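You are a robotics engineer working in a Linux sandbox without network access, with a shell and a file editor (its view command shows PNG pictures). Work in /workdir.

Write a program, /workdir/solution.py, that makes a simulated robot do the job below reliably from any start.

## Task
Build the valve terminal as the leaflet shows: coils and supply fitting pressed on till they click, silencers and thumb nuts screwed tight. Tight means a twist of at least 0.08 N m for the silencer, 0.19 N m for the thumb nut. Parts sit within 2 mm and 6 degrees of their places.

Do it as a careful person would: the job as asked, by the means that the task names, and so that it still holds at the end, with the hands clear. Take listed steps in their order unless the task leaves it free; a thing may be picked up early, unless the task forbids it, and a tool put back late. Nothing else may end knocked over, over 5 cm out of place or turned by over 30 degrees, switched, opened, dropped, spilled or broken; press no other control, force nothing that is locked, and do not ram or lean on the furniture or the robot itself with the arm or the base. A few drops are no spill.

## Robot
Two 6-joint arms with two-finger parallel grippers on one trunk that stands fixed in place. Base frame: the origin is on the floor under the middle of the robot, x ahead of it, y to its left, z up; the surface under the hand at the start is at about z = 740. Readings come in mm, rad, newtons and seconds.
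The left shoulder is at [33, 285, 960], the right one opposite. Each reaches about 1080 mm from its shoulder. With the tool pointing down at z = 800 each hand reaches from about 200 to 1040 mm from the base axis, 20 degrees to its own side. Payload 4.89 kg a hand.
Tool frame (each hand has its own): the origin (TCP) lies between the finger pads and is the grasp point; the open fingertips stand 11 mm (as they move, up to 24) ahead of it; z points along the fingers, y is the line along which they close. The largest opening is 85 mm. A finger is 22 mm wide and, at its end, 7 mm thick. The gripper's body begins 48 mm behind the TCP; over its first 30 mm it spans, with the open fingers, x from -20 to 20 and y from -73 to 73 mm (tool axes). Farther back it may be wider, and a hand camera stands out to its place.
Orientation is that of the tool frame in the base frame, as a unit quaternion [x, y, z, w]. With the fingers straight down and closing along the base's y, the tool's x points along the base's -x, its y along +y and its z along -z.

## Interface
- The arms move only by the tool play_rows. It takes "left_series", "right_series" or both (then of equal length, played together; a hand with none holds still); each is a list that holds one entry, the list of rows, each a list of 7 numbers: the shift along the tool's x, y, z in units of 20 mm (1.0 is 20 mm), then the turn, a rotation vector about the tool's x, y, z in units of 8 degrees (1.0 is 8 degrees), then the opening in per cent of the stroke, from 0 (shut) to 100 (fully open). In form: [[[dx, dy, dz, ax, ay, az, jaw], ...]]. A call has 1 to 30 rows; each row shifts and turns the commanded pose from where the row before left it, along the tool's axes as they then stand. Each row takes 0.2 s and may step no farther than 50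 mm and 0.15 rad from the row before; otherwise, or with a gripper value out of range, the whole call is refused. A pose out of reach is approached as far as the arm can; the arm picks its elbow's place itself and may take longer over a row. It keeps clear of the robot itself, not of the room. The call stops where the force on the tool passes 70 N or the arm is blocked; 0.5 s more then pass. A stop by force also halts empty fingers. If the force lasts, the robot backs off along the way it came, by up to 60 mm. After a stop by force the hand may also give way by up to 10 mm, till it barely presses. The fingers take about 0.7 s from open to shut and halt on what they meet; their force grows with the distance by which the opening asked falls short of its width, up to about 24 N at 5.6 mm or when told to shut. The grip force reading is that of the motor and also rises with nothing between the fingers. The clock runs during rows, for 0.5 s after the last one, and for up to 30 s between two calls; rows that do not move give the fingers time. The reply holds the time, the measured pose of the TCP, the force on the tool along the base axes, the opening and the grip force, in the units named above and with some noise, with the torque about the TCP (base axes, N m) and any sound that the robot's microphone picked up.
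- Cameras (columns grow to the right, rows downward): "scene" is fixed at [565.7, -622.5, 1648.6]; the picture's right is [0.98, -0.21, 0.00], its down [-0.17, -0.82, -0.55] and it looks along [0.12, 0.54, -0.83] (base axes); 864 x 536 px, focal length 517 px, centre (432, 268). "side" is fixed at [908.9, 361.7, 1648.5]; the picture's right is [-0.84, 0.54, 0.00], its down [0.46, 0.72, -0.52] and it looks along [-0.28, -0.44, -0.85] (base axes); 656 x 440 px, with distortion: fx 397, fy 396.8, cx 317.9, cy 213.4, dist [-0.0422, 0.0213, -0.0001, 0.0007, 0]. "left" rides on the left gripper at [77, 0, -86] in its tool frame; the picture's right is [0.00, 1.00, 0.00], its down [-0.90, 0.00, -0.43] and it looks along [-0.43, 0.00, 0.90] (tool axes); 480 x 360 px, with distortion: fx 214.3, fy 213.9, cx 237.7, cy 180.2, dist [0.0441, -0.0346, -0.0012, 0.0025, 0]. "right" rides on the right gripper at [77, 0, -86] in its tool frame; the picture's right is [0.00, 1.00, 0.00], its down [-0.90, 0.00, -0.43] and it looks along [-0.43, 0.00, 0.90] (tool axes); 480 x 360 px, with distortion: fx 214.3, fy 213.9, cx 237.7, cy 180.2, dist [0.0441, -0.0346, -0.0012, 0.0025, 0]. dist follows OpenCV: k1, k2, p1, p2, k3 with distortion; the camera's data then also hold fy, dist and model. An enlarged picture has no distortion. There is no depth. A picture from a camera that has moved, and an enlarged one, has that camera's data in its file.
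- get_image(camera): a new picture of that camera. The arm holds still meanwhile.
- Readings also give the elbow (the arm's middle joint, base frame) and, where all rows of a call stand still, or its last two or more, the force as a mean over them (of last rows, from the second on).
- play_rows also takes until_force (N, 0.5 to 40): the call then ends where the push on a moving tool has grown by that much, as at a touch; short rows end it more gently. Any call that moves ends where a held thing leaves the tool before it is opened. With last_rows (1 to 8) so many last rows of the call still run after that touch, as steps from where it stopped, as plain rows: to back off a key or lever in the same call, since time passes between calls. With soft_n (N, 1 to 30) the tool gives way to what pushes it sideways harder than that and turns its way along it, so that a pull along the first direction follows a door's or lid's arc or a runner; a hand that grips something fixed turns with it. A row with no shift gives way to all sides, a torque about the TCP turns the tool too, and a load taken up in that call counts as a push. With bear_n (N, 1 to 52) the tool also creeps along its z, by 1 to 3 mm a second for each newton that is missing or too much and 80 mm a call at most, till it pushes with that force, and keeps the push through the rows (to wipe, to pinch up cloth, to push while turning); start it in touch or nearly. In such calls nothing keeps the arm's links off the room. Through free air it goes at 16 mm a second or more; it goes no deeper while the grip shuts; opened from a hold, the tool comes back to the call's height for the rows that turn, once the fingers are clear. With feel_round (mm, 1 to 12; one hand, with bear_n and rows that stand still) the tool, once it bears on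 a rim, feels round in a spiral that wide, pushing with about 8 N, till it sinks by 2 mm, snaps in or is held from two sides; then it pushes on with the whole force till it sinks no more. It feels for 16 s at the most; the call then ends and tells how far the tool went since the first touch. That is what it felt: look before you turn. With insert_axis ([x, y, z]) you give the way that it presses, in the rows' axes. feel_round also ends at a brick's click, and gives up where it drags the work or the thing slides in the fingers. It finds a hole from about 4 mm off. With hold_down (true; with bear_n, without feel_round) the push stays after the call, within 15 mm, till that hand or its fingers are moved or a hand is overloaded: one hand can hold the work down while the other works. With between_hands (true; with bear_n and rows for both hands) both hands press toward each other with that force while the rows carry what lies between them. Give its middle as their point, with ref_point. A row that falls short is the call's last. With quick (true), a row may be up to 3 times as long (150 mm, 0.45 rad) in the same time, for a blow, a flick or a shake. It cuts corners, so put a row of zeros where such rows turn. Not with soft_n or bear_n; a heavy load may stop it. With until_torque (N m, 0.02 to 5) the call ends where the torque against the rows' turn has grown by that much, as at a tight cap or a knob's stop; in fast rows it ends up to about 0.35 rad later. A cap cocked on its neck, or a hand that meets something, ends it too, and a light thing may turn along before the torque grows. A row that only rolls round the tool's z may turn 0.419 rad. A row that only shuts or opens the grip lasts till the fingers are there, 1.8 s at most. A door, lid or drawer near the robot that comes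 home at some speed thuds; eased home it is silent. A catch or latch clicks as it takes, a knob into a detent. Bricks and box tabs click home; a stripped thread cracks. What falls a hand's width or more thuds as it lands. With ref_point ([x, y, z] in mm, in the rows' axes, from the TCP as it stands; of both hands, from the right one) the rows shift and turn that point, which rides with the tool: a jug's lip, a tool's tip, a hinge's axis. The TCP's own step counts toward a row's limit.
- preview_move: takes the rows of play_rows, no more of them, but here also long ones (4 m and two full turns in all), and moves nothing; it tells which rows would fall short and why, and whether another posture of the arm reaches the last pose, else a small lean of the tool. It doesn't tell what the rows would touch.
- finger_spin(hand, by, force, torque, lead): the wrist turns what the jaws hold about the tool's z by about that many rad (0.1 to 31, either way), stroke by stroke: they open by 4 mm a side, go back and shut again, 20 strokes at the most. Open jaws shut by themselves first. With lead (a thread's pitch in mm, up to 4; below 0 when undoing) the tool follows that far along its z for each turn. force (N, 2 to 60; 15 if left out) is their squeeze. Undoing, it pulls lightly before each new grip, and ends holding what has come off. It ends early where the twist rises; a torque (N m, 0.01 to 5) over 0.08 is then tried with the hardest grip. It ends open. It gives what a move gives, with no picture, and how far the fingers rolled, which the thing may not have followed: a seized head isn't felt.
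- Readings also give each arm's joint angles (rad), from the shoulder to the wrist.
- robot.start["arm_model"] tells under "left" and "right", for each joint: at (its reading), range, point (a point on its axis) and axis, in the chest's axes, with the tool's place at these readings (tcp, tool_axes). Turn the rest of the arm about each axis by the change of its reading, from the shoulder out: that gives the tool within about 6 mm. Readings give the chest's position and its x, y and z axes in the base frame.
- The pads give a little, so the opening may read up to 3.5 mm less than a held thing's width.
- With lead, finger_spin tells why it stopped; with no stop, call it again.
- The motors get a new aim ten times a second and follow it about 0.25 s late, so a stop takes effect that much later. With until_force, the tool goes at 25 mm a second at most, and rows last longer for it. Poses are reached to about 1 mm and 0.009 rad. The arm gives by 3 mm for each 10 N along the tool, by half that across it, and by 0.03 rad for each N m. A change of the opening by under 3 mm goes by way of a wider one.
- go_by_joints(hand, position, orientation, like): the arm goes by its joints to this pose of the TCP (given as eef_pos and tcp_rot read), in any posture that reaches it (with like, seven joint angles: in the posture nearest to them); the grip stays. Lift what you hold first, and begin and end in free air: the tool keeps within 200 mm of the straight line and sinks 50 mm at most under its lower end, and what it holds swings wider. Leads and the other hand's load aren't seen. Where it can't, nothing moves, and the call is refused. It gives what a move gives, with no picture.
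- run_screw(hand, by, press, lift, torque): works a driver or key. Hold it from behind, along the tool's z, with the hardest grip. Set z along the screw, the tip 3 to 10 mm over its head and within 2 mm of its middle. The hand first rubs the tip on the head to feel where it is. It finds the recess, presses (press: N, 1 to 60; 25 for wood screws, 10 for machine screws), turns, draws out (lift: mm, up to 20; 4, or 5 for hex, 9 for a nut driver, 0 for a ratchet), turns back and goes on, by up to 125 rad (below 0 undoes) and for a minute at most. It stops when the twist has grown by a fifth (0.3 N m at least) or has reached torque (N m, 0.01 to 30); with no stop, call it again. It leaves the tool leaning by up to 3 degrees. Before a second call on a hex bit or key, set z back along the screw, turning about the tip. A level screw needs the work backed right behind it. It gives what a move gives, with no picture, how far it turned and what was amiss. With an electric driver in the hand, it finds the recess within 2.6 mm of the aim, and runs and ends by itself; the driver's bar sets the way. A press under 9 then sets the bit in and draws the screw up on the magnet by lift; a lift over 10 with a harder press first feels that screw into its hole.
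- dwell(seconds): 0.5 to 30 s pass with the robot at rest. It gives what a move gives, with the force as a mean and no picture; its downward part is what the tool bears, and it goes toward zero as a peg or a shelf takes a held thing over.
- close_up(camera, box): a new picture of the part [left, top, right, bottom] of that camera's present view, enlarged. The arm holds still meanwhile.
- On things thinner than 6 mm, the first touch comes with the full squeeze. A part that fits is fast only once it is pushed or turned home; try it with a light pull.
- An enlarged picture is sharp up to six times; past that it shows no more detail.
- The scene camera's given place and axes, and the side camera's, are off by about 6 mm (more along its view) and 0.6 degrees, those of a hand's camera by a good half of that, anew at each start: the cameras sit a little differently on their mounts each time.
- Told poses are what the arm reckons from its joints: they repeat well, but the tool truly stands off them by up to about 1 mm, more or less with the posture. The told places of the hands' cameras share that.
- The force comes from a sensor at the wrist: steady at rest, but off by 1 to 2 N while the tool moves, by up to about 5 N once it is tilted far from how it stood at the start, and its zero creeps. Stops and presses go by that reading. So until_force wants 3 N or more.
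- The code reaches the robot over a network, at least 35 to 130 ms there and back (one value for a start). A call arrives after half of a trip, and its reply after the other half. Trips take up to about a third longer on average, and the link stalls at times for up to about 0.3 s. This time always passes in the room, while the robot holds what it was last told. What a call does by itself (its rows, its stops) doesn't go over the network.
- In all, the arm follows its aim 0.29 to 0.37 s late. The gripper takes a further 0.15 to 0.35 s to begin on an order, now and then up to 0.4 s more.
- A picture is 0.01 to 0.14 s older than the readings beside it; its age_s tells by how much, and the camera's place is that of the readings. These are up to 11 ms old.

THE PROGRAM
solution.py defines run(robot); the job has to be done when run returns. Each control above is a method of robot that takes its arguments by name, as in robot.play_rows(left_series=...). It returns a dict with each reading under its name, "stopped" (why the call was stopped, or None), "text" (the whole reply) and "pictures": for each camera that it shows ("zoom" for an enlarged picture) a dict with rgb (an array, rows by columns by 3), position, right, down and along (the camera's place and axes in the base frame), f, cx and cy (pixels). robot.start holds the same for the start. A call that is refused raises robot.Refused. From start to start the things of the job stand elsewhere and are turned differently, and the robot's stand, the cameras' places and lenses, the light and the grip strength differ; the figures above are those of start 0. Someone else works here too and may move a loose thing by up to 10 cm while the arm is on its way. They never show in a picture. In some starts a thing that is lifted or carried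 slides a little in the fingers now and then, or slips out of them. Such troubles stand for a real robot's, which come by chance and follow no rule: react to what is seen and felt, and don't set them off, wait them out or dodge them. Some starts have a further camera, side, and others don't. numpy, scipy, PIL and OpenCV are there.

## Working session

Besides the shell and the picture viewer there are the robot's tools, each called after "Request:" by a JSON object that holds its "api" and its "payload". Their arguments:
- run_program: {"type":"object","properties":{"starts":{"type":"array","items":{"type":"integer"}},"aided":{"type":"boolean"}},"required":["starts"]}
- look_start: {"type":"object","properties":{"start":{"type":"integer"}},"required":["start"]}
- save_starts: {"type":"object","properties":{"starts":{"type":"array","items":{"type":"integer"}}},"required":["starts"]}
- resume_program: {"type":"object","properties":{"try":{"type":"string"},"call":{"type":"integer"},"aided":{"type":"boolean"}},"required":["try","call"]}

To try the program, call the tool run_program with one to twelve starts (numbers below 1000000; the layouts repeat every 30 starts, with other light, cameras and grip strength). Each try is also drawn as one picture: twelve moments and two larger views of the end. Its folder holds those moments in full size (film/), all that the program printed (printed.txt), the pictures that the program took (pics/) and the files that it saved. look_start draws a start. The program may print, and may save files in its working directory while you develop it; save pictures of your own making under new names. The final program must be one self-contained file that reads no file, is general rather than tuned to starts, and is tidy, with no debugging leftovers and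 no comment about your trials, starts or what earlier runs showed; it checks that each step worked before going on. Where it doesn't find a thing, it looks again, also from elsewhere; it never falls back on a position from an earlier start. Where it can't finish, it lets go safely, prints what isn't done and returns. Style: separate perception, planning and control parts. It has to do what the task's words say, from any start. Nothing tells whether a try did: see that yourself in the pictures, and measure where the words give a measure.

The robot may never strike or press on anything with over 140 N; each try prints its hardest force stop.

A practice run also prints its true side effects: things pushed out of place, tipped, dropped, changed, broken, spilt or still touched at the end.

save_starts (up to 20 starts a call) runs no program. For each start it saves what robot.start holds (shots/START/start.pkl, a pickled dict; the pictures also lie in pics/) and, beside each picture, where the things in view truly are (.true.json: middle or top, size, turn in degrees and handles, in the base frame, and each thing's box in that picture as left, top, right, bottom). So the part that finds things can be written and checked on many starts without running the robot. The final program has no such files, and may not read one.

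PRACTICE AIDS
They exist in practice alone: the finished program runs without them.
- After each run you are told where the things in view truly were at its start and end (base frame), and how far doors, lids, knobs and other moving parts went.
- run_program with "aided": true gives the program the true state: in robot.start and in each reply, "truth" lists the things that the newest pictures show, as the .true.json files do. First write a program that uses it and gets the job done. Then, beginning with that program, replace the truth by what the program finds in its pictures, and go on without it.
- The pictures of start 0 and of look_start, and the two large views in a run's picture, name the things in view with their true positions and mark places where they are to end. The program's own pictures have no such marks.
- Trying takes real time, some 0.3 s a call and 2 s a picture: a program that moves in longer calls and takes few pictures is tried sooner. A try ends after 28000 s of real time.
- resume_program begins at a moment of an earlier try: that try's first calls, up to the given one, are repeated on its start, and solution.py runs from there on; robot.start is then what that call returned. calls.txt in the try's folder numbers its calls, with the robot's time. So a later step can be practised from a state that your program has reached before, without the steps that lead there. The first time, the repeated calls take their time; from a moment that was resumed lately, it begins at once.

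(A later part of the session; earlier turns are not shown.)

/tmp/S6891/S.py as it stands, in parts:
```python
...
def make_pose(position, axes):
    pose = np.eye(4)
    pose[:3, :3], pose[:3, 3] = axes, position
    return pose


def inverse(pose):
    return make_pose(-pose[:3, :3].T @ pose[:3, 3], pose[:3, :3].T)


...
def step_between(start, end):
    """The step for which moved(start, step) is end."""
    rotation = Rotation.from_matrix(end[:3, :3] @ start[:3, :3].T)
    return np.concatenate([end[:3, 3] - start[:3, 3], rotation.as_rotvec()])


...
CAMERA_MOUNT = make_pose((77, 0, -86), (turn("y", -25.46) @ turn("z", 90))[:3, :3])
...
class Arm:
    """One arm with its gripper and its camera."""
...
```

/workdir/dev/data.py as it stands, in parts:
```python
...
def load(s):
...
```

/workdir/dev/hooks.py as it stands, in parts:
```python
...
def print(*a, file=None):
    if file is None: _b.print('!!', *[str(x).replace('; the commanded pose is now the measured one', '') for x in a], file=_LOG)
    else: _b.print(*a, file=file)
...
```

```bash
cd /workdir; cat dev/src/5_control.py; sed -n 1,290p dev/src/6_job.py
```

```text
# ======================================================================
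# CONTROL
# ======================================================================

class Trouble(Exception):
    """A step didn't work as planned."""


class Lost(Exception):
    """The job can't be finished."""


class Arm:
    """One arm with its gripper and its camera."""

    def __init__(self, robot, hand):
        self.robot, self.hand, self.reply = robot, hand, robot.start
        self.kinematics, self.camera = Kinematics(robot.start, hand), Camera()
        self.lens = robot.start["pictures"][hand]
        self.aim, self.jaw, self.sounds = self.tool, FULL_OPENING, ""
        self.side = np.sign(self.kinematics.base[1])
        self.home = shift(450, 520 * self.side, 1050) @ pointing_down()

    @property
    def tool(self):
        axes = Rotation.from_quat(self.reply[f"{self.hand}_tcp_rot"]).as_matrix()
        return make_pose(self.reply[f"{self.hand}_eef_pos"], axes)

    @property
    def opening(self):
        return self.reply[f"{self.hand}_gripper_width"]

    @property
    def holding(self):
        return self.jaw == 0 and self.opening > 2.5

    @property
    def clicked(self):
        return "snap" in self.sounds or "click" in self.sounds

    def note(self, reply):
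        self.reply = reply
        self.sounds += "".join(line for line in reply["text"].splitlines() if line.startswith("heard"))

    def rows(self, poses):
        """The rows that take the aim through these poses."""
        rows, at = [], self.aim
        for pose in poses:
            step = step_between(at, pose)
            count = int(max(norm(step[:3]) / 48, norm(step[3:]) / 0.145)) + 1
            for _ in range(count):
                local = step.reshape(2, 3) @ at[:3, :3] / count
                rows.append([*(local[0] / 20).tolist(), *(np.degrees(local[1]) / 8).tolist(),
                             float(100 * self.jaw / FULL_OPENING)])
                at = moved(at, step / count)
        return rows

    def play(self, poses, **options):
        """Moves the aim through the poses. Returns why the move was stopped, or None."""
        rows = self.rows(poses)
        for first in range(0, len(rows), 30):
            self.note(self.robot.play_rows(**{f"{self.hand}_series": [rows[first:first + 30]]}, **options))
            if self.reply["stopped"]:
                self.aim = self.tool
                return self.reply["stopped"]
        self.aim = poses[-1]
        return None

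    def follow(self, poses, **options):
        """Moves through free air and comes to rest."""
        stopped = self.play([*poses, poses[-1]], **options)
        self.aim = self.tool
        error = step_between(self.tool, poses[-1])
        if stopped or norm(error[:3]) > 8 or norm(error[3:]) > 0.06:
            raise Trouble(f"the {self.hand} hand didn't get to its place ({stopped or 'it fell short'})")

    def go(self, pose, stride=40.0, **options):
        self.follow([self.kinematics.pulled_in(p) for p in self.kinematics.line(self.aim, pose, stride)], **options)

    def trim(self, pose):
        """Takes out what a move has left of the way to the pose."""
        for _ in range(3):
            error = step_between(self.tool, pose)
            if np.abs(error[:3]).max() < 0.6 and np.abs(error[3:]).max() < 0.006:
                break
            self.aim = self.tool
            self.play([pose, pose])
        self.aim = self.tool

    def lift(self, height):
        steps = [step for step in (4, 12, 25, 45, 70, 100) if step < height - 5] + [height]
        self.follow([self.kinematics.pulled_in(raised(self.aim, step)) for step in steps])

    def lower(self, depth, force, stride=1.5):
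        """Goes straight down by that much, or till the push has grown by that force. Tells whether it has."""
        steps = np.linspace(0, depth, int(abs(depth) / stride) + 2)[1:]
        return bool(self.play([raised(self.aim, -step) for step in steps], until_force=force))

    def set_jaw(self, opening):
        self.jaw = float(np.clip(opening, 0, FULL_OPENING))
        self.play([self.aim])

    def spin(self, angle, torque, pitch):
        """Screws in what is between the fingers. Returns the twist that stopped it, or 0."""
        self.note(self.robot.finger_spin(hand=self.hand, by=angle, force=20, torque=torque, lead=pitch))
        self.aim, self.jaw = self.tool, self.opening
        reason = self.reply["stopped"] or ""
        slipped = re.search(r"at about (\d+\.?\d*) N m", reason)
        return torque if "rose to the torque" in reason else float(slipped[1]) if slipped else 0.0

    def photograph(self, points, margin=0.0):
        """An enlarged picture of the points and so many mm around them."""
        local = apply(inverse(self.tool @ self.camera.mount), points)
        depth = np.maximum(local[:, 2:], 20)
        pixels = local[:, :2] / depth * self.lens["f"] + (self.lens["cx"], self.lens["cy"])
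        size, border = np.array(self.lens["rgb"].shape[1::-1]), margin * self.lens["f"] / depth
        low, high = np.clip((pixels - border).min(0), 0, size), np.clip((pixels + border).max(0), 0, size)
        half = size * max(1 / 6, *((high - low) / size)) / 2
        middle = np.clip((low + high) / 2, half, size - half)
        corners = [int(round(value)) for value in (*(middle - half), *(middle + half))]
        picture = self.robot.close_up(camera=self.hand, box=corners)["pictures"]["zoom"]
        return View(picture, self.opening, self.camera)


# ======================================================================
# JOB
# ======================================================================

@dataclass(eq=False)
class Seat:
    """place: the part's pose in the manifold's frame. entry: how far above that it meets its pins, stem or port.
    play: how far above it the part may stop when it has gone on. lean: how far the tool may lean, in degrees.
    torque: the twist that counts as tight."""
    kind: Kind
    place: np.ndarray
    entry: float
    play: float
    lean: float
    snaps: bool = False
    torque: float = 0.0


THREAD_PITCH = 1.0
ATTEMPTS = 16

# Where to try, along and across the pads, when a part stands on the rim of its seat.
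HOPS = sorted(grid(np.arange(-3, 4) * 1.2, np.arange(-2, 3) * 1.2), key=lambda hop: np.hypot(hop[0], 1.3 * hop[1]))


def leaflet_steps(valve_order):
    """The seats of each step."""
    return [[Seat(SUPPLY_FITTING, shift(*SUPPLY_PORT, -0.5), 7, 3.5, 21, snaps=True),
             *(Seat(SILENCERS, shift(*port, -0.5), 7, 4.8, 2, torque=0.08) for port in EXHAUST_PORTS)],
            [Seat(SEAL_PLATES, shift(0, y, 0), PIN_TOP, 2.5, 31) for y in STATIONS],
            [Seat(VALVES[paint], shift(VALVE_X, y, 5), PIN_TOP - 5, 2.2, 31) for paint, y in zip(valve_order, STATIONS)],
            [Seat(COILS, shift(VALVE_X + STEM_X, y, 5 + STEM_FOOT), STEM_TOP - STEM_FOOT, 6, 21, snaps=True)
             for y in STATIONS],
            [Seat(CLAMP_BAR, shift(STUDS[0][0], 0, 35), STUD_TOP - 35, 3, 11)],
            [Seat(THUMB_NUTS, shift(*stud, 41), STUD_TOP - 41, 10, 2, torque=0.19) for stud in STUDS]]


class Cell:
    """Both arms at the bench: moves one at a time and keeps the world up to date by looking."""

    def __init__(self, robot):
        self.arms = [Arm(robot, "right"), Arm(robot, "left")]
        self.world = None

    def travel(self, arm, pose, opening=None, held=None):
        """Takes the arm to the pose, with the part that it holds, once the other arm is out of the way."""
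        for other in self.arms:
            if other is not arm and pose is not arm.home:
                self.park(other)
        load = apply(inverse(arm.tool) @ held.pose, held.kind.body.skin) if held else np.empty((0, 3))
        arm.jaw = arm.jaw if opening is None else opening
        poses = route(arm.kinematics, self.world.relief(held), arm.aim, pose, max(arm.jaw, arm.opening), load)
        if poses is None:
            raise Trouble(f"there is no free way for the {arm.hand} hand")
        arm.follow(poses)
        if poses[-1][2, 3] > pose[2, 3] + 0.5:
            arm.go(pose, 4, until_force=8)

    def park(self, arm):
        if norm(arm.aim[:3, 3] - arm.home[:3, 3]) > 20:
            if self.world:
                self.travel(arm, arm.home)
            else:
                arm.go(arm.home)

    def visit(self, arm, target, distance, yaw=0, slant=14, aside=14):
        """Brings the arm's camera to where it sees the target. Tells whether there is such a place."""
        pose = viewpoint(arm.kinematics, self.world.relief(), target, distance, yaw, slant, aside)
        if pose is not None:
            self.travel(arm, pose, FULL_OPENING)
        return pose is not None

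    def find_workplace(self):
        """Finds the manifold and the leaflet from high above."""
        arm = self.arms[0]
        self.park(self.arms[1])
        for x, y in ((720, 0), (820, -100), (620, -100), (720, 100), (720, -250), (520, 0)):
            arm.go(shift(x, y, 1060) @ pointing_down(0, 4))
            bench = grid(np.arange(x - 140, x + 200, 10), np.arange(y - 280, y + 281, 10), [BENCH_Z])
            view = arm.photograph(bench)
            arm.camera.balance(view, bench)
            manifold = find_manifold(view)
            for aside in (0, -80, 80) if manifold is not None else ():
                arm.go(arm.kinematics.pulled_in(bench_under(manifold) @ shift(20, aside, 320) @ pointing_down(0, 28)))
                view = arm.photograph(apply(manifold, grid((120, 380), (-400, 400), (-24, 100))))
                leaflet = find_leaflet(view, bench_under(manifold))
                if leaflet is not None:
                    self.world = World(manifold, leaflet)
                    manifold = self.calibrate(arm)
                    self.world = World(manifold, fit(LEAFLET, leaflet, [view], reaches=(8, 5, 3))[0])
                    return
        raise Trouble("the manifold and its leaflet weren't found")

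    def calibrate(self, arm):
        """Learns how the arm's camera sits and sees. Returns the manifold's pose."""
        manifold, views = self.world.manifold, []
        for more_yaw in (0, 35):
            for yaw, slant, aside, y in ((0, 30, 5, 0), (-75, 20, 10, 60), (75, 20, 10, -60), (-150, 10, 15, 0)):
                if self.visit(arm, apply(manifold, (0, y * arm.side, 0)), 250, (yaw + more_yaw) * arm.side, slant, aside):
                    span = (y * arm.side - 100, y * arm.side + 100) if y else (-157, 157)
                    if not views:
                        bench = apply(self.world.bench, grid(range(-200, 140, 10), range(-280, 281, 10), [0]))
                        arm.camera.balance(arm.photograph(bench), bench)
                    views.append(arm.photograph(apply(manifold, grid((-35, 45), span, [0])), 8))
            self.visit(arm, apply(self.world.bench, (125 - 2 * more_yaw, 330 * arm.side, 0)), 340)
            pad_view = arm.photograph(apply(arm.tool, grid((-11, 11), (-50, 50), (0, 12))), 10)
            pose, score = calibrate(arm.camera, views, manifold, pad_view)
            if score > SURE:
                return pose
            arm.camera.mount = CAMERA_MOUNT
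        raise Trouble(f"the {arm.hand} camera's pictures don't match the manifold")

    def read_leaflet(self):
        arm, leaflet = self.arms[0], self.world.leaflet
        for distance, yaw in ((380, 0), (300, 20), (300, -20)):
            if self.visit(arm, apply(leaflet, (90, 0, 0)), distance, yaw, 45, 10):
                order = read_valve_order([arm.photograph(apply(leaflet, np.c_[places, np.zeros(4)]), 30)
                                          for places in LEAFLET_VALVES], leaflet)
                if order:
                    return order
        raise Trouble("the leaflet couldn't be read")

    def sweep(self, arm, offset=0):
        """Views of the arm's half of the workstation."""
        bench, views = self.world.bench, []
        for x, y in ((125, 330), (125, 110), (-115, 110), (-115, 330)):
            x, y = x + offset, (y + offset) * arm.side
            if self.visit(arm, apply(bench, (x, y, 0)), 340):
                views += [arm.photograph(apply(bench, grid((x - 130, x + 130), (at - 165, at + 165), [0])))
                          for at in (y - 125, y + 125)]
        return views

    def survey(self):
        """Finds everything. Returns the steps that the leaflet shows."""
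        self.find_workplace()
        views = self.sweep(self.arms[0])
        steps = leaflet_steps(self.read_leaflet())
        self.calibrate(self.arms[1])
        views += self.sweep(self.arms[1])
        kinds, world = [seat.kind for step in steps for seat in step], self.world
        world.parts = [Part(kind, world.bench, known=False) for kind in kinds]
        for seen in find_parts(views, kinds, world.fixed, world.bench):
            world.take_in(seen)
        return steps

    def review(self, point, yaws=(-50, 50), distance=270):
        """Looks round the point from two sides and brings the parts there up to date. Returns the views."""
        world, point = self.world, np.array([*point[:2], BENCH_Z + 10])
        arm = min(self.arms, key=lambda a: norm(a.kinematics.base - point) + 0.3 * norm(a.aim[:3, 3] - point))
        views = [arm.photograph(point[None], distance - 140) for yaw in yaws if self.visit(arm, point, distance, yaw)]
        for part in world.parts:
            others = world.things(part)
            if part.known and not part.fast and in_sight(part, views, others) > 1:
                seen = refine(part.kind, part.pose, views, others)
                part.known = seen.score > POSSIBLE
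                if seen.sure:
                    part.update(seen)
        missing = [part.kind for part in world.parts if not part.known]
        for seen in find_parts(views, missing, world.things(), world.bench):
            if seen.score > seen.kind.sure + 0.05:
                world.take_in(seen)
        return views

    def search(self, part, goal):
        """Looks for a part that isn't known: round where it last was, at its goal, and then all over the bench."""
        places = sorted(apply(self.world.bench, grid((-130, 20, 170), range(-360, 361, 180), [0])),
                        key=lambda place: norm(place - part.middle))
        guesses, sightings = [part.pose, goal], [Part(part.kind, part.pose)]

        def sighted(views):
            if not part.known:
                sightings.append(find_stray(views, part.kind, guesses, self.world.things(), self.world.bench))
                if sightings[-1].sure:
                    part.update(sightings[-1])
            return part.known

        for place in (part.middle, *places):
            if sighted(self.review(place)):
                return
            first = sightings[-1]
            if first.score > LIKELY or len(sightings) == 2:
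                guesses.append(first.pose)
                if sighted(self.review(first.middle if first.score > LIKELY else place, (-100, 0, 100), 240)):
                    return
                second = sightings[-1]
                if norm(first.middle - second.middle) < 5 and min(first.score, second.score) > part.kind.sure - 0.1:
                    break
        best = max(sightings, key=lambda seen: seen.score)
        if best.score > LIKELY:
            part.update(best)

    def look_at(self, arm, part):
        """Measures the part anew from where the arm is. Tells whether it is still there."""
        view = arm.photograph(apply(part.pose, part.kind.body.corners), 12)
        others = self.world.things(part)
        seen = refine(part.kind, part.pose, [view], others, (6, 4, 2, 1, 0.6))
        if seen.score < part.kind.sure + 0.1:
            again = recognise(Spot(0, view, view.project(part.middle), part.middle), [view], [part.kind], others)
            if again and again.score > seen.score + 0.05 and not clashes(again, others, view.eye):
                seen = again
        if seen.score > LIKELY:
            part.update(seen)
        part.known = seen.score > LIKELY or (seen.score > POSSIBLE and part.sure)
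        return part.known

    def locate(self, arm, things, point):
        """How these things lie off their known poses for this arm, as it stands, near that point."""
        view, whole = arm.photograph(point[None], 75), joined(things)
        others = [other for other in self.world.things() if not any(other.pose is thing.pose for thing in things)]
        pose, score = fit(*whole, [view], (3, 3, 0.3, 0.002, 0.002, 0.01), (3, 1.5, 0.8, 0.5), others)
        return pose @ inverse(whole.pose) if score > LIKELY else np.eye(4)


class Planner:
    """Decides which part is moved next, and how."""

    def __init__(self, world, arms, steps):
        self.world, self.arms, self.seats, self.built = world, arms, list(itertools.chain(*steps)), {}

    def open_seats(self):
        return [seat for seat in self.seats if seat not in self.built]

    def loose(self):
        return [part for part in self.world.parts if part.known and part not in self.built.values()]

    def goal(self, seat):
        return self.world.manifold @ seat.place

    def last_seat(self, kind):
        return [seat for seat in self.seats if seat.kind is kind][-1]

    def is_in(self, part, seat):
        """Whether the part sits on the seat, fastened or not."""
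        error = min((step_between(self.goal(seat), pose) for pose in variants(part.kind, part.pose)),
                    key=lambda step: norm(step[3:]))
        return (part.known and norm(error[:2]) < 3 and abs(error[2]) < seat.play + 0.7 and
                norm(error[3:]) < np.radians(12 if seat.snaps or seat.torque else 4))

    def base(self, seat):
        """What shows where the seat is: a coil's own valve, or else the manifold with the parts nearby."""
        point = self.goal(seat)[:3, 3]
        near = sorted(self.built.values(), key=lambda part: norm(part.middle - point))
        if seat.kind is COILS:
            return [part.placed for part in near if part.kind.body not in (COIL, PLATE)][:1]
        return [self.world.fixed[0], *(part.placed for part in near if norm(part.middle - point) < 90)]

    def finished(self, relief, before=None):
        """The relief with the terminal built up to that seat."""
        seats = itertools.takewhile(lambda seat: seat is not before, self.seats)
        return Relief(self.world.bench, [Placed(seat.kind.body, self.goal(seat)) for seat in seats], relief)

    def direct(self, part, seat):
        return plan_direct(part, self.goal(seat), self.world.relief(part), self.arms, seat.lean)

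    def relay(self, part, seat, least_way=0):
        """A transfer to a free spot that stays free and from which the part can be built in."""
        relief, goal = self.world.relief(part), self.goal(seat)
        spots = [(spot, cost) for spot, cost in relay_spots(part, goal, self.finished(relief), self.arms, self.world.bench)
                 if norm(spot - part.middle) > least_way]
        later = self.finished(relief, before=seat)
        return plan_relay(part, spots, relief, self.arms, lambda there: plan_direct(there, goal, later, self.arms, seat.lean))

    def onward(self, part, seat):
        return self.direct(part, seat) or self.relay(part, seat)

    def aside(self, part):
        return self.relay(part, self.last_seat(part.kind), least_way=60)

    def obstacles(self, part):
        """The loose parts that keep the fingers from this one."""
        def free(without):
            return reachable_grasps(part, self.world.relief(part, *without), self.arms, rough=True)

        neighbours = sorted(self.loose(), key=lambda other: norm(other.middle - part.middle))[1:5]
        for count in range(4):
            groups = list(filter(free, itertools.combinations(neighbours, count)))
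            if groups:
                return itertools.chain(*groups)
        return []

    def choose(self, seat):
        """The part to move next for this seat, and a function that plans its transfer."""
        def urgency(part):
            x, y, _ = apply(inverse(self.world.manifold), part.middle)
            transfer = self.direct(part, seat)
            return not (-45 < x < 70 and abs(y) < 165), transfer.cost if transfer else np.inf

        parts = sorted((part for part in self.loose() if part.kind is seat.kind), key=urgency)
        if not parts:
            raise Lost(f"a {seat.kind.name} is nowhere to be seen")
```

```bash
cd /workdir; sed -n 290,600p dev/src/6_job.py
```

```text
            raise Lost(f"a {seat.kind.name} is nowhere to be seen")
        for part in parts:
            if self.onward(part, seat):
                return part, partial(self.onward, part, seat)
        for other in filter(self.aside, itertools.chain.from_iterable(map(self.obstacles, parts))):
            return other, partial(self.aside, other)
        parts[0].known = False
        raise Trouble(f"no hand can get at the {seat.kind.name}")

    def gets_hemmed_in(self, part):
        """Whether the valves and coils, once built in, would stand in the way of grasping this part."""
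        ground = self.world.ground
        now, later = (reachable_grasps(part, relief, self.arms)
                      for relief in (ground, self.finished(ground, before=self.last_seat(CLAMP_BAR))))
        return bool(part.known and now and (not later or later[0][0] > now[0][0] + 15) and self.aside(part))


class Job:
    """Builds the terminal seat by seat."""

    def __init__(self, robot):
        self.robot, self.cell, self.planner = robot, Cell(robot), None
        self.part = None    # the part that is being handled
        self.hold = None    # its pose in the tool's frame while it is held

    @property
    def world(self):
        return self.cell.world

    def approach(self, plan):
        """Brings a hand over the part and plans its transfer from what the hand sees there."""
        transfer = plan()
        for _ in range(4):
            if not transfer:
                break
            arm = transfer.arm
            over = arm.kinematics.pulled_in(raised(transfer.grasp.tool, 55))
            self.cell.travel(arm, over, max(transfer.grasp.opening, 45))
            if not self.cell.look_at(arm, self.part):
                raise Trouble(f"the {self.part.kind.name} isn't where it was")
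            earlier, transfer = transfer, plan()
            change = step_between(earlier.grasp.tool, transfer.grasp.tool) if transfer else None
            if transfer and transfer.arm is arm and norm(change[:3]) < 15 and norm(change[3:]) < 0.3:
                return transfer
        if not transfer:
            raise Trouble(f"there is no way to grasp the {self.part.kind.name}")
        return transfer

    def grasp(self, arm, grasp):
        name = self.part.kind.name
        self.cell.travel(arm, raised(grasp.tool, 25), grasp.opening)
        arm.trim(raised(grasp.tool, 25))
        if arm.lower(arm.aim[2, 3] - grasp.tool[2, 3], 5, 2.5):
            if arm.tool[2, 3] - grasp.tool[2, 3] > 2.5:
                raise Trouble(f"the fingers met something beside the {name}")
            arm.lift(1)
        hold = shift(0, -apply(inverse(arm.tool), grasp.tool[:3, 3])[1], 0) @ inverse(arm.tool) @ grasp.pose
        arm.set_jaw(0)
        if not -4 < arm.opening - grasp.width < 3 and (grasp.exact or not arm.holding):
            arm.set_jaw(grasp.opening)
            raise Trouble(f"the fingers missed the {name}")
        self.hold = hold

    def check_hold(self, arm):
        self.part.pose = arm.tool @ self.hold
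        if not arm.holding:
            raise Trouble(f"the {self.part.kind.name} slipped out")

    def carry(self, arm, pose):
        """Takes the held part to that pose and sees how it then sits in the fingers. Tells whether that is clear."""
        body = self.part.kind.body
        self.check_hold(arm)
        self.cell.travel(arm, pose @ inverse(self.hold), held=self.part)
        self.check_hold(arm)
        self.hold, clear = measure_hold(body, self.hold, arm.photograph(apply(self.part.pose, body.corners), 6))
        self.check_hold(arm)
        return clear

    def let_go(self, arm, wider):
        self.part.pose, self.hold = arm.tool @ self.hold, None
        arm.set_jaw(arm.opening + wider)
        arm.lift(50)

    def set_down(self, arm, target):
        """Puts the held part on the bench."""
        self.carry(arm, raised(target, 15))
        tool = raised(target, 15) @ inverse(self.hold)
        if tilt(tool) > 115 and reaches(arm.kinematics, self.world.relief(self.part), raised(tool, -10)):
            arm.go(tool)
        arm.lower(25, 4)
        self.let_go(arm, 8)

    def aim(self, arm, seat, target):
        """The pose of the tool that puts the held part in its seat, from what the hand sees just above it."""
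        clear = self.carry(arm, raised(target, seat.entry + 10))
        tool = self.cell.locate(arm, self.planner.base(seat), target[:3, 3]) @ target @ inverse(self.hold)
        if not (clear and self.world.relief(self.part).clears(raised(tool, 1.5), arm.opening, 1) and
                arm.kinematics.spare(raised(tool, seat.entry)) > 0):
            raise Trouble(f"the {seat.kind.name} has slid too far in the fingers")
        return tool

    def feel_in(self, arm, seat, tool, hops):
        """Lowers the part onto its seat; where it stands on the rim, lifts it and tries close by.
        Tells whether it has gone on."""
        across = unit(tool[:3, 1] * (1, 1, 0))
        for x, y in hops:
            start = shift(*(x * np.cross(across, UP) + y * across)) @ raised(tool, seat.entry + 3)
            arm.follow([raised(arm.aim, max(0, start[2, 3] - arm.aim[2, 3])), *arm.kinematics.line(arm.aim, start, 40)])
            arm.trim(start)
            for force in (4, 5, 7, 9):
                before = arm.tool[2, 3] - tool[2, 3]
                arm.lower(before + 5, force)
                self.check_hold(arm)
                height = arm.tool[2, 3] - tool[2, 3]
                if height < seat.play or arm.clicked:
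                    return True
                if before - height < 0.5 and height > seat.entry - 2.5:
                    break
        return False

    def put_on(self, arm, seat, target):
        """Puts the held part on its seat. Returns its pose when it is all the way home."""
        arm.lift(30)
        for count in (5, 25):
            tool = self.aim(arm, seat, target)
            if self.feel_in(arm, seat, tool, HOPS[:count]):
                return tool @ self.hold
        raise Trouble(f"the {seat.kind.name} didn't go onto its seat")

    def press_home(self, arm, home):
        """Presses the part on till it clicks: in the grip, and if need be with the fingertips from above."""
        for force in (8, 14):
            if not arm.clicked:
                arm.lower(10, force, 1.0)
        self.let_go(arm, 4)
        if not arm.clicked:
            top = apply(home, (0, 0, self.part.kind.body.high[:, 2].max()))
            touching = make_pose(top, arm.aim[:3, :3]) @ shift(0, 0, -tip_reach(0))
            arm.set_jaw(0)
            arm.go(raised(touching, 12))
            arm.lower(35, 35, 1.0)
            gap = arm.tool[2, 3] - touching[2, 3]
            arm.lift(45)
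            arm.set_jaw(45)
            if not arm.clicked and abs(gap) > 1.2:
                raise Trouble(f"the {self.part.kind.name} didn't click")

    def screw_tight(self, arm, seat, home):
        """Turns the part till it is tight, and once more from a fresh grip to be sure of it."""
        width, tight = arm.opening, 0
        for margin in (0.055,) * 6 + (0.03,) * 4:
            upright = shift(*home[:2, 3], arm.tool[2, 3]) @ pointing_down(heading(-arm.tool[:3, 0]))
            error = step_between(arm.tool, upright)
            if arm.jaw > 0 or norm(error[:3]) > 1.5 or norm(error[3:]) > 0.04:
                arm.set_jaw(width + 8)
                arm.go(upright)
                arm.trim(upright)
            tight += arm.spin(31, seat.torque + margin, THREAD_PITCH) > seat.torque + 0.02
            if tight == 2 or arm.opening < width:
                break
        self.hold = inverse(arm.tool) @ home
        self.let_go(arm, 3)
        if tight < 2:
            raise Trouble(f"the {seat.kind.name} didn't get tight")

    def confirm(self, arm, seat):
        """Checks in a picture that the part sits in its place."""
        part, goal = self.part, self.planner.goal(seat)
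        offset = self.cell.locate(arm, self.planner.base(seat), goal[:3, 3])
        view = arm.photograph(apply(goal, part.kind.body.corners), 12)
        seen = refine(part.kind, offset @ goal, [view], self.world.things(part))
        part.pose = inverse(offset) @ seen.pose
        if seen.score < POSSIBLE or not self.planner.is_in(part, seat):
            raise Trouble(f"the {part.kind.name} isn't in its place")
        part.pose, part.fast = goal, bool(seat.snaps or seat.torque)
        self.planner.built[seat] = part

    def move(self, part, plan, seat=None):
        """Carries out one transfer: onto the seat, or to another place on the bench."""
        self.part = part
        arm, grasp, target, final, _ = self.approach(plan)
        on_seat = final and self.planner.is_in(part, seat)
        if not on_seat or seat.snaps or seat.torque:
            self.grasp(arm, grasp)
            arm.sounds = ""
            if not final:
                arm.lift(30)
                self.set_down(arm, target)
                return
            home = shift(*part.pose[:2, 3], target[2, 3]) if on_seat else self.put_on(arm, seat, target)
            if seat.snaps:
                self.press_home(arm, home)
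            elif seat.torque:
                self.screw_tight(arm, seat, home)
            else:
                self.let_go(arm, 4)
        self.confirm(arm, seat)

    def working_arm(self):
        return max(self.cell.arms, key=lambda arm: norm(arm.aim[:3, 3] - arm.home[:3, 3]))

    def empty_hand(self):
        """Gets the working hand clear, and puts down what it holds."""
        arm = self.working_arm()
        if arm.aim[2, 3] < BENCH_Z + 130:
            arm.lift(40)
        if self.hold is None:
            return
        self.part.pose = arm.tool @ self.hold
        if not arm.holding:
            self.part.known, self.hold = False, None
            return
        relief = self.world.relief(self.part)
        spots = relay_spots(self.part, arm.tool, self.planner.finished(relief), [arm], self.world.bench)
        spots = [(spot, cost) for spot, cost in spots if norm((spot - self.part.middle)[:2]) > 50]
        target = plan_set_down(self.part, self.hold, arm, spots, relief)
        if target is None:
            arm.lower(arm.aim[2, 3] - BENCH_Z, 4, 2.5)
            self.let_go(arm, 4)
        else:
            self.set_down(arm, target)

    def recover(self):
        """Empties the hand and looks how things stand where the trouble was."""
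        place, planner = self.working_arm().tool[:3, 3], self.planner
        self.empty_hand()
        if self.part and not self.part.known:
            self.cell.search(self.part, planner.goal(planner.open_seats()[0]))
        elif self.part:
            self.cell.review(place)
        for seat, part in list(planner.built.items()):
            if planner.is_in(part, seat):
                part.pose = planner.goal(seat)
            else:
                del planner.built[seat]

    def attempt(self, action):
        """Tries the action once, and recovers from any trouble that it meets."""
        self.part = None
        for step in [action] + [self.recover] * 4:
            try:
                return step()
            except (Trouble, self.robot.Refused) as trouble:
                print(f"Trouble: {trouble}")
        raise Lost("the hand can't get clear")

    def advance(self, seat):
        for part in self.world.parts:
            if part.kind is seat.kind and not part.known:
                self.cell.search(part, self.planner.goal(seat))
        self.move(*self.planner.choose(seat), seat)

    def make_room(self):
        for part in self.planner.loose():
            for _ in range(3):
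                if self.planner.gets_hemmed_in(part):
                    self.attempt(partial(self.move, part, partial(self.planner.aside, part)))

    def build(self):
        steps = self.cell.survey()
        self.planner = Planner(self.world, self.cell.arms, steps)
        self.fill_seats(first_valve=steps[2][0])

    def fill_seats(self, first_valve):
        tries = Counter()
        while self.planner.open_seats():
            seat = self.planner.open_seats()[0]
            if seat is first_valve and not tries[seat]:
                self.make_room()
            tries[seat] += 1
            if tries[seat] > ATTEMPTS:
                raise Lost(f"too many tries with the {seat.kind.name} have failed")
            self.attempt(partial(self.advance, seat))

    def finish(self):
        """Leaves both hands empty and clear, and says what isn't done."""
        for action in (self.empty_hand, *(partial(self.cell.park, arm) for arm in self.cell.arms)):
            try:
                action()
            except (Trouble, self.robot.Refused) as trouble:
                print(f"While clearing up: {trouble}")
        missing = [seat.kind.name for seat in self.planner.open_seats()] if self.planner else ["everything"]
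        print(f"Not done: {', '.join(missing)}." if missing else "The valve terminal is built.")


def run(robot):
    job = Job(robot)
    try:
        job.build()
    except (Trouble, Lost, robot.Refused) as trouble:
        print(f"Giving up: {trouble}")
    finally:
        job.finish()
```

```bash
cd /workdir; cat dev/hooks.py dev/log.py dev/mk.sh dev/ed.py dev/data.py dev/sum.sh dev/thold.py
```

```text
# ---- dev hooks ----
import builtins as _b, random
def print(*a, file=None):
    if file is None: _b.print('!!', *[str(x).replace('; the commanded pose is now the measured one', '') for x in a], file=_LOG)
    else: _b.print(*a, file=file)
_last = {}
def _wrap(owner, name, after=None, before=None):
    real = owner[name] if isinstance(owner, dict) else getattr(owner, name)
    def f(*a, **k):
        c = before(*a, **k) if before else None
        r = real(*a, **k)
        if after: after(r, c, *a, **k)
        return r
    owner.__setitem__(name, f) if isinstance(owner, dict) else setattr(owner, name, f)
def _fit(r, c, body, pose, views, *a, **k): _last.update(fit=(body, pose, r, views))
_wrap(globals(), 'fit', _fit)
_wrap(globals(), 'refine', lambda r, c, kind, pose, *a: _last.update(refine=(pose, r)))
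_wrap(Arm, 'photograph', lambda r, c, *a, **k: _last.update(view=r))
def _raw(v): return dict(rgb=v.rgb, f=v.f, centre=v.centre, tool=v.tool, opening=v.opening), (v.camera.mount, v.camera.tint, v.camera.level)
def _state(job):
    W = job.world; built = {job.planner.seats.index(s): W.parts.index(p) for s, p in job.planner.built.items()} if job.planner else {}
    return dict(M=W.manifold, L=W.leaflet, order=_last['order'], parts=[(p.kind.name, p.pose, p.score, p.known, p.fast) for p in W.parts], built=built,
                cams=[(a.camera.mount, a.camera.tint, a.camera.level, a.jaw) for a in job.cell.arms], aims=[a.aim for a in job.cell.arms], truth=job.robot.last.get('truth'))
def _keep(tag, v, body, pose, others=(), prior=None):
    snap(tag, v, [Placed(body, pose)], others)
    name = [k.name for k in _KINDS.values() if k.body is body]
    if name: pickle.dump((*_raw(v), name, pose, prior, _state(_last['job'])), open(f'd{_N[0]:03d}_{tag}.pkl', 'wb'))
_KINDS = {k.name: k for k in [SUPPLY_FITTING, SILENCERS, SEAL_PLATES, *VALVES.values(), COILS, CLAMP_BAR, THUMB_NUTS]}
def _s(p): return f'{p.kind.name}{p.middle.round()}t{tilt(p.pose):.0f}s{p.score:.2f}'
def _look(r, c, cell, arm, p): _keep('look', _last['view'], *p.placed, cell.world.things(p), c); log(f'look d{_N[0]}', _s(p), 'moved', sb(c, p.pose).round(1), r)
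_wrap(Cell, 'look_at', _look, lambda cell, arm, p: p.pose)
def _hold(r, c, body, hold, v): _keep('hold', v, body, v.tool @ r[0], (), hold); log(f'hold d{_N[0]}', sb(hold, r[0]).round(1), r[1], fit(body, r[0], [v.from_the_hand()], (.01,) * 6, (.5,))[1])
_wrap(globals(), 'measure_hold', _hold)
def _loc(r, c, cell, arm, things, *a):
    b, p, res, vs = _last['fit']; _keep('base', vs[0], b, res[0], [o for o in cell.world.things() if not any(o.pose is t.pose for t in things)]); log(f'base d{_N[0]}', sb(p, res[0]).round(1), res[1])
_wrap(Cell, 'locate', _loc)
_confirm = Job.confirm
def _conf(job, arm, seat):
    try: return _confirm(job, arm, seat)
    finally:
        p, r = _last['refine']; _keep('done', _last['view'], *r.placed, job.world.things(job.part), p); log(f'confirm d{_N[0]}', r.kind.name, sb(p, r.pose).round(1), r.score)
Job.confirm = _conf
_wrap(Job, 'approach', lambda t, c, job, plan: log('pick', job.part.kind.name, t.arm.hand, 'final' if t.final else f'relay to {t.target[:3, 3].round()} tilt {tilt(t.target):.0f}', 'w', t.grasp.width, t.grasp.opening, 'lean', round(180 - tilt(t.grasp.tool)), 'cost', round(t.cost), '' if t.grasp.exact else 'rough'))
_wrap(Job, 'feel_in', lambda r, c, job, arm, seat, tool, hops: log('in', seat.kind.name, r, sb(tool, arm.tool)[:3].round(1), 'calls', job.robot.n - c), lambda job, *a: job.robot.n)
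def _rev(views, c, cell, point, *a):
    _N[0] += 1; pickle.dump(([_raw(v) for v in views], c[1], _state(_last['job'])), open(f'd{_N[0]:03d}_views.pkl', 'wb'))
    log(f'review d{_N[0]}', point[:2].round(), len(views), f'{_time.process_time() - c[2]:.0f}s', *[_s(p) if p.known else 'GONE ' + p.kind.name for p, (k, m) in zip(cell.world.parts, c[0]) if k != p.known or norm(m - p.middle) > 4])
_wrap(Cell, 'review', _rev, lambda cell, *a: ([(p.known, p.middle) for p in cell.world.parts], _state(_last['job']), _time.process_time()))
_wrap(globals(), 'find_stray', lambda r, c, *a: log('stray', _s(r), f'{_time.process_time() - c:.0f}s'), lambda *a: _time.process_time())
def _fp(r, c, views, wanted, *a):
    if len(wanted) == 18: pickle.dump(([_raw(v) for v in views], _state(_last['job']), None), open('d000_views.pkl', 'wb'))
_wrap(globals(), 'find_parts', _fp)
_wrap(Cell, 'survey', lambda r, c, cell: log('survey', sum(p.known for p in cell.world.parts), *[_s(p) for p in cell.world.parts if not p.sure]))
_wrap(Cell, 'calibrate', lambda r, c, cell, arm: log('calibrated', arm.hand, r[:3, 3], sb(CAMERA_MOUNT, arm.camera.mount), _last['fit'][2][1]))
_wrap(Cell, 'read_leaflet', lambda r, c, cell: (log('order', r), _last.update(order=r)))
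def _dump(job, *a):
    if not job.planner or not job.robot.n: return
    log(f'== call {job.robot.n} built {len(job.planner.built)} sim {job.robot.last["time"]:.0f}s real {_time.time() - job.robot.t0:.0f}s cpu {_time.process_time():.0f}s')
    pickle.dump(_state(job), open(f'state{job.robot.n}.pkl', 'wb'))
def _before(job, *a):
    _dump(job)
    if len(job.planner.built) >= STOP or _time.time() - job.robot.t0 > LIMIT: raise Lost('dev stop')
_wrap(Job, 'attempt', before=_before)
_wrap(Job, 'finish', before=_dump)
_wrap(Job, '__init__', lambda r, c, job, robot: _last.update(job=job))
_run = run
RESUME, STOP, LIMIT = None, 99, 3000
def run(robot):
    try: _dev(robot)
    except Exception: log('CRASH', traceback.format_exc()); _b.print('CRASH')
def _dev(robot):
    robot = Spy(robot); robot.last = robot.start
    if not RESUME: return _run(robot)
    first = pickle.load(open(f"/workdir/shots/{int(RESUME.split('start')[1].split('/')[0]) % 30}/start.pkl", 'rb'))
    robot.start = {**first, **robot.start, 'pictures': first['pictures']}
    d = pickle.load(open('/workdir/runs/' + RESUME, 'rb')); _last['order'] = d['order']
    job = Job(robot); W = job.cell.world = World(d['M'], d['L']); steps = leaflet_steps(d['order']); job.planner = Planner(W, job.cell.arms, steps)
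    W.parts = [Part(_KINDS[n], *r) for n, *r in d['parts']]; job.planner.built = {job.planner.seats[i]: W.parts[j] for i, j in d['built'].items()}
    for a, c in zip(job.cell.arms, d['cams']): a.camera.mount, a.camera.tint, a.camera.level, a.jaw = c
    if 'experiment' in globals(): return experiment(job)
    try: job.fill_seats(steps[2][0])
    except Lost as e: print('Giving up', e)
    job.finish()

# ---- dev logging ----
import pickle, time as _time, traceback
np.set_printoptions(precision=2, suppress=True, linewidth=200)
_LOG = open('log.txt', 'w', buffering=1)
def log(*a): print(*[round(float(x), 2) if isinstance(x, (float, np.floating)) else x for x in a], file=_LOG)
def sb(a, b): return step_between(a, b) * [1, 1, 1, 57.3, 57.3, 57.3]
class Spy:
    def __init__(s, r): s.r, s.start, s.Refused, s.n, s.t0 = r, r.start, r.Refused, 0, _time.time()
    def __getattr__(s, name):
        def call(**k):
            try: rep = getattr(s.r, name)(**k)
            except Exception as e: log('REFUSED', name, e); raise
            s.n += 1; s.last = {**s.last, **rep}
            h = k.get('hand') or k.get('camera') or ('left' if 'left_series' in k else 'right')
            if name not in ('close_up', 'get_image'):
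                opts = {a: b for a, b in k.items() if 'series' not in a and a != 'hand'}
                extra = [l for l in rep['text'].split('\n') if l.strip() and not l.startswith(('left_', 'right_', 'time', 'chest', 'left joints', 'right joints'))]
                extra = [l.replace('the force on the tool changed by as much as was asked', 'FORCE').replace("; the commanded pose now lies on the row's line, as far along as the tool got", '').replace(' (left hand)', '').replace(' (right hand)', '') for l in extra]
                rows = k.get(h + '_series', [[]])[0]
                log(f"   #{s.n} {rep['time']:.0f}s {h[0]} {name if name != 'play_rows' else len(rows)}", opts or '', np.array(rep[h + '_eef_pos']), 'F', np.array(rep[h + '_wrist_force']), 'Tz', rep[h + '_torque'][2], 'w', rep[h + '_gripper_width'], ' / '.join(extra)[:260])
            return rep
        return call
_N = [0]
def snap(tag, v, things, others=()):
    im = cv2.resize(np.ascontiguousarray(v.rgb[:, :, ::-1]), None, fx=1.5, fy=1.5, interpolation=cv2.INTER_CUBIC)
    for body, pose in things:
        o = visible_outline(v, body, pose, [t for t in others if t.body is not body or not np.allclose(t.pose, pose, atol=5)])
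        if len(o.points) > 2:
            m = match_edges(v, o, pose, .8); h = m.strength * ramp(np.abs(misfit(v, m, pose)) / (0.8 + 0.25 * m.scale), 2, 1)
            for q, k in zip((v.project(apply(pose, o.points)) + .5) * 1.5 - .5, h): cv2.circle(im, tuple(np.int32(q * 16)), 18, (255 * (1 - k), 255 * k, 255 * (1 - k)), -1, cv2.LINE_AA, 4)
    _N[0] += 1; cv2.imwrite(f'd{_N[0]:03d}_{tag}.jpg', im)
#!/bin/bash
# mk.sh [resume-state [stop]]
cd /workdir; cat dev/src/*.py dev/log.py dev/hooks.py > solution.py
[ -n "$1" ] && printf "RESUME = '$1'\nSTOP = ${2:-18}\n" >> solution.py
cd /tmp; python -c "import runpy; runpy.run_path('/workdir/solution.py')"; date
def edit(f, *pairs):
    f = f if '/' in f else '/workdir/dev/src/' + f
    s=open(f).read()
    for a,b in pairs:
        if isinstance(a,tuple):
            i=s.index(a[0]); j=s.index(a[1],i) if a[1] else len(s); s=s[:i]+b+s[j:]
        else:
            assert s.count(a)==1,(f,a,s.count(a)); s=s.replace(a,b)
    open(f,'w').write(s)
import sys,glob,pickle,os,types
import numpy as np, cv2
sys.path.insert(0,'/workdir/dev')
def source(parts='*'):
    return ''.join(open(f).read() for f in sorted(glob.glob('/workdir/dev/src/*.py')))
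_d=f'/tmp/S{os.getpid()}'; os.makedirs(_d,exist_ok=True); open(_d+'/S.py','w').write(source()); sys.path.insert(0,_d)
import S
from S import *
from truth import truth
np.set_printoptions(precision=2,suppress=True,linewidth=160)
def mkview(d,cam):
    v=View.__new__(View); v.rgb=d['rgb']; v.f=d['f']; v.centre=d['centre']; v.size=np.array(v.rgb.shape[1::-1]); v.tool=d['tool']; v.opening=d['opening']; v.camera=cam; return v
def runs():
    r={}
    for f in sorted(glob.glob('/workdir/runs/*/views.pkl')): r[int(f.split('start')[1].split('/')[0])]=os.path.dirname(f)
    return r
def load(s):
    p=runs()[s]; raw=pickle.load(open(p+'/views.pkl','rb')); cams={h:Camera() for h in('left','right')}
    V=[(h,t,mkview(d,cams[h])) for h,t,d in raw]
    if not os.path.exists(p+'/cal.pkl'):
        cal={}
        for h in cams:
            top=[v for a,t,v in V if a==h and t=='top'][0]
            cams[h].balance(top,grid(np.arange(580,921,10),np.arange(-280,281,10),[BENCH_Z])); M=find_manifold(top)
            M2,sc=calibrate(cams[h],[v for a,t,v in V if a==h and t=='calib'],M,[v for a,t,v in V if a==h and t=='pads'][0])
            cal[h]=(M2,cams[h].mount,cams[h].tint,cams[h].level)
        pickle.dump(cal,open(p+'/cal.pkl','wb'))
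    cal=pickle.load(open(p+'/cal.pkl','rb'))
    for h in cams: _,cams[h].mount,cams[h].tint,cams[h].level=cal[h]
    return V,{h:cal[h][0] for h in cal}
def ortho(views,Ms,z,xr,yr,res=1.0):
    xs=np.arange(xr[1],xr[0],-res); ys=np.arange(yr[1],yr[0],-res)
    P=grid(xs,ys,[z]); best=np.full(len(P),1e9); out=np.zeros((len(P),3),np.float32)
    for h,v in views:
        W=apply(Ms[h],P); px=v.project(W); ok=((px>1)&(px<v.size-2)).all(1)
        c=cv2.remap(np.float32(v.rgb)/v.grey,np.float32(px).reshape(len(xs),len(ys),2),None,cv2.INTER_CUBIC).reshape(-1,3)
        d=norm(W-v.eye); k=ok&(d<best); out[k]=c[k]; best[k]=d[k]
    return out.reshape(len(xs),len(ys),3)
def u8(im): return np.ascontiguousarray(np.uint8(np.clip(im*150,0,255))[:,:,::-1])
KINDS={k.name:k for k in [SUPPLY_FITTING,SILENCERS,SEAL_PLATES,*VALVES.values(),COILS,CLAMP_BAR,THUMB_NUTS]}
def hits(v,body,pose,others=(),size=320,reach=.8):
    o=visible_outline(v,body,pose,others)
    px=v.project(apply(pose,body.corners)); c=(px.min(0)+px.max(0))/2; z=size/(np.ptp(px,axis=0).max()*1.2+6)
    A=np.c_[z*np.eye(2),size/2-z*c]; im=cv2.warpAffine(np.ascontiguousarray(v.rgb[:,:,::-1]),A,(size,size),flags=cv2.INTER_CUBIC)
    if len(o.points)>2:
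        m=match_edges(v,o,pose,reach); h=m.strength*ramp(np.abs(misfit(v,m,pose))/(0.8+0.25*m.scale),2,1)
        for q,k in zip(v.project(apply(pose,o.points))*z+A[:,2],h): cv2.circle(im,tuple(np.int32(q*16)),18,(255*(1-k),255*k,255*(1-k)),-1,cv2.LINE_AA,4)
    return im
def sheet(ims,cols,f='/workdir/v/a.png'):
    ims=list(ims)
    while len(ims)%cols: ims.append(0*ims[0])
    cv2.imwrite(f,np.vstack([np.hstack(ims[i:i+cols]) for i in range(0,len(ims),cols)]))
def mkworld(d,s):
    W=World(d['M'],d['L']); W.parts=[Part(KINDS[n],*r) for n,*r in d['parts']]
    st=pickle.load(open(f'/workdir/shots/{s%30}/start.pkl','rb')); rob=types.SimpleNamespace(start=st); arms=[Arm(rob,'right'),Arm(rob,'left')]
    for a,aim in zip(arms,d.get('aims',())): a.aim=aim
    P=Planner(W,arms,leaflet_steps(d['order'])); P.built={P.seats[i]:W.parts[j] for i,j in d['built'].items()}
    return W,P
def mkviews(raw):
    cams={}
    return [mkview(d,cams.setdefault(c[2],Camera(*c))) for d,c in raw]
def ps(p): return f'{p.kind.name}{p.middle.round()}t{tilt(p.pose):.0f}s{p.score:.2f}' if p else None
def sno(f): return int(f.split('start')[1].split('/')[0])
#!/bin/bash
# sum.sh NNN : troubles of each start of that run
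for d in /workdir/runs/$1_start*; do echo "--- $(basename $d) $(grep == $d/log.txt | tail -1)"; awk '/^== call/{c=$3" b"$5} /^(!!|CRASH|survey)/{print c, $0}' $d/log.txt | sed 's/!! Trouble: //; s/hand didn.t get to its place (stopped in row [0-9]* ([a-z]* hand)//' | grep -v 'survey 18$' | cut -c1-150 | head -${2:-14}; done
from data import *
def holds(pat):
  for f in sorted(glob.glob(f'/workdir/runs/{pat}/d*_hold.pkl')):
    d,cam,name,pose,prior,st=pickle.load(open(f,'rb')); v=mkview(d,Camera(*cam)); k=KINDS[name[0]]
    nom=apply(v.tool@prior,k.body.middle)
    T=[t for t in (st['truth'] or []) if k.name in t['name']]
    yield f,v,k,pose,prior,T,nom
if __name__=='__main__':
  for f,v,k,pose,prior,T,nom in holds(sys.argv[1]):
    if not T: continue
    t=min(T,key=lambda t:norm(t['centre']-nom)); e=(t['centre']-nom)@v.tool[:3,:3]
    m=(apply(pose,k.body.middle)-nom)@v.tool[:3,:3]
    if norm(e)<25 and (norm(e)>float(sys.argv[2]) or norm(m)>1.5): print(f[14:-9],k.name,'true',e.round(1),'tilt',t['tilt'],'| meas',m.round(1),'tilt %.0f'%tilt(pose))
```

```bash
cd /workdir/dev; export OMP_NUM_THREADS=1 OPENBLAS_NUM_THREADS=1; cat > g7.py <<'E'
from data import *
for s in (0,1,2,7,10,14,23):
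    st=pickle.load(open(f'/workdir/shots/{s}/start.pkl','rb')); rob=types.SimpleNamespace(start=st)
    for h in ('left','right'):
        a=Arm(rob,h); p=st['pictures'][h]
        P=make_pose(p['position'],np.array([p['right'],p['down'],p['along']]).T)
        print(s,h,step_between(CAMERA_MOUNT,inverse(a.tool)@P)*[1,1,1,57.3,57.3,57.3], p['f'],p['cx'],p['cy'], st[h+'_tcp_rot'], p['right'])
E
python g7.py; grep -n close_up /workdir/runs/014_start10/calls.txt | head -3; head -5 /workdir/runs/014_start10/calls.txt
```

```text
0 left [ 0.    0.7  -0.2   0.1   0.02  0.09] 214.3 237.7 180.2 [0.0, 1.0, 0.0, 0.0] [ 0.  1. -0.]
0 right [ 0.2   0.5   0.2   0.   -0.04  0.08] 214.3 237.7 180.2 [0.0, 1.0, 0.0, 0.0] [ 0.  1. -0.]
1 left [ 0.   -0.55 -0.1  -0.11 -0.08  0.  ] 214.3 237.7 180.2 [-0.001, 1.0, 0.0, 0.0] [-0.  1.  0.]
1 right [ 0.4  -0.95  0.2  -0.13 -0.08 -0.01] 214.3 237.7 180.2 [-0.001, 1.0, 0.0, 0.0] [-0.  1.  0.]
2 left [-0.3   0.6  -0.2  -0.04 -0.03 -0.  ] 214.3 237.7 180.2 [0.0, 1.0, 0.0, 0.0] [0. 1. 0.]
2 right [-0.37  0.77  0.15 -0.04 -0.06  0.  ] 214.3 237.7 180.2 [0.0, 1.0, 0.001, 0.001] [-0.  1.  0.]
7 left [-0.3  -0.48 -0.1   0.1  -0.03 -0.01] 214.3 237.7 180.2 [0.001, 1.0, 0.001, 0.0] [0. 1. 0.]
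7 right [-0.6  -0.77  0.1   0.03 -0.06 -0.01] 214.3 237.7 180.2 [0.0, 1.0, -0.001, 0.0] [-0.  1. -0.]
10 left [ 0.5   0.2  -0.3   0.02 -0.04  0.01] 214.3 237.7 180.2 [0.0, 1.0, 0.0, 0.0] [ 0.  1. -0.]
10 right [ 2.   -0.44  0.6   0.05 -0.04 -0.  ] 214.3 237.7 180.2 [-0.001, 1.0, 0.0, 0.0] [-0.  1. -0.]
14 left [-0.3   0.65 -0.2  -0.05 -0.03 -0.08] 214.3 237.7 180.2 [0.001, 1.0, 0.0, 0.0] [0. 1. 0.]
14 right [ 0.03  0.7   0.05 -0.06 -0.05 -0.02] 214.3 237.7 180.2 [0.0, 1.0, 0.0, 0.001] [-0.  1.  0.]
23 left [ 0.3   0.4   0.    0.13 -0.05 -0.02] 214.3 237.7 180.2 [0.0, 1.0, 0.0, 0.0] [-0.  1. -0.]
23 right [ 0.67  0.37 -0.04  0.15 -0.05 -0.05] 214.3 237.7 180.2 [0.0, 1.0, 0.001, -0.001] [-0.  1. -0.]
3:3 5.4 s close_up
5:5 8.8 s close_up
7:7 11.5 s close_up
1 2.7 s play_rows
2 5.3 s play_rows
3 5.4 s close_up
4 8.8 s play_rows
5 8.8 s close_up
```

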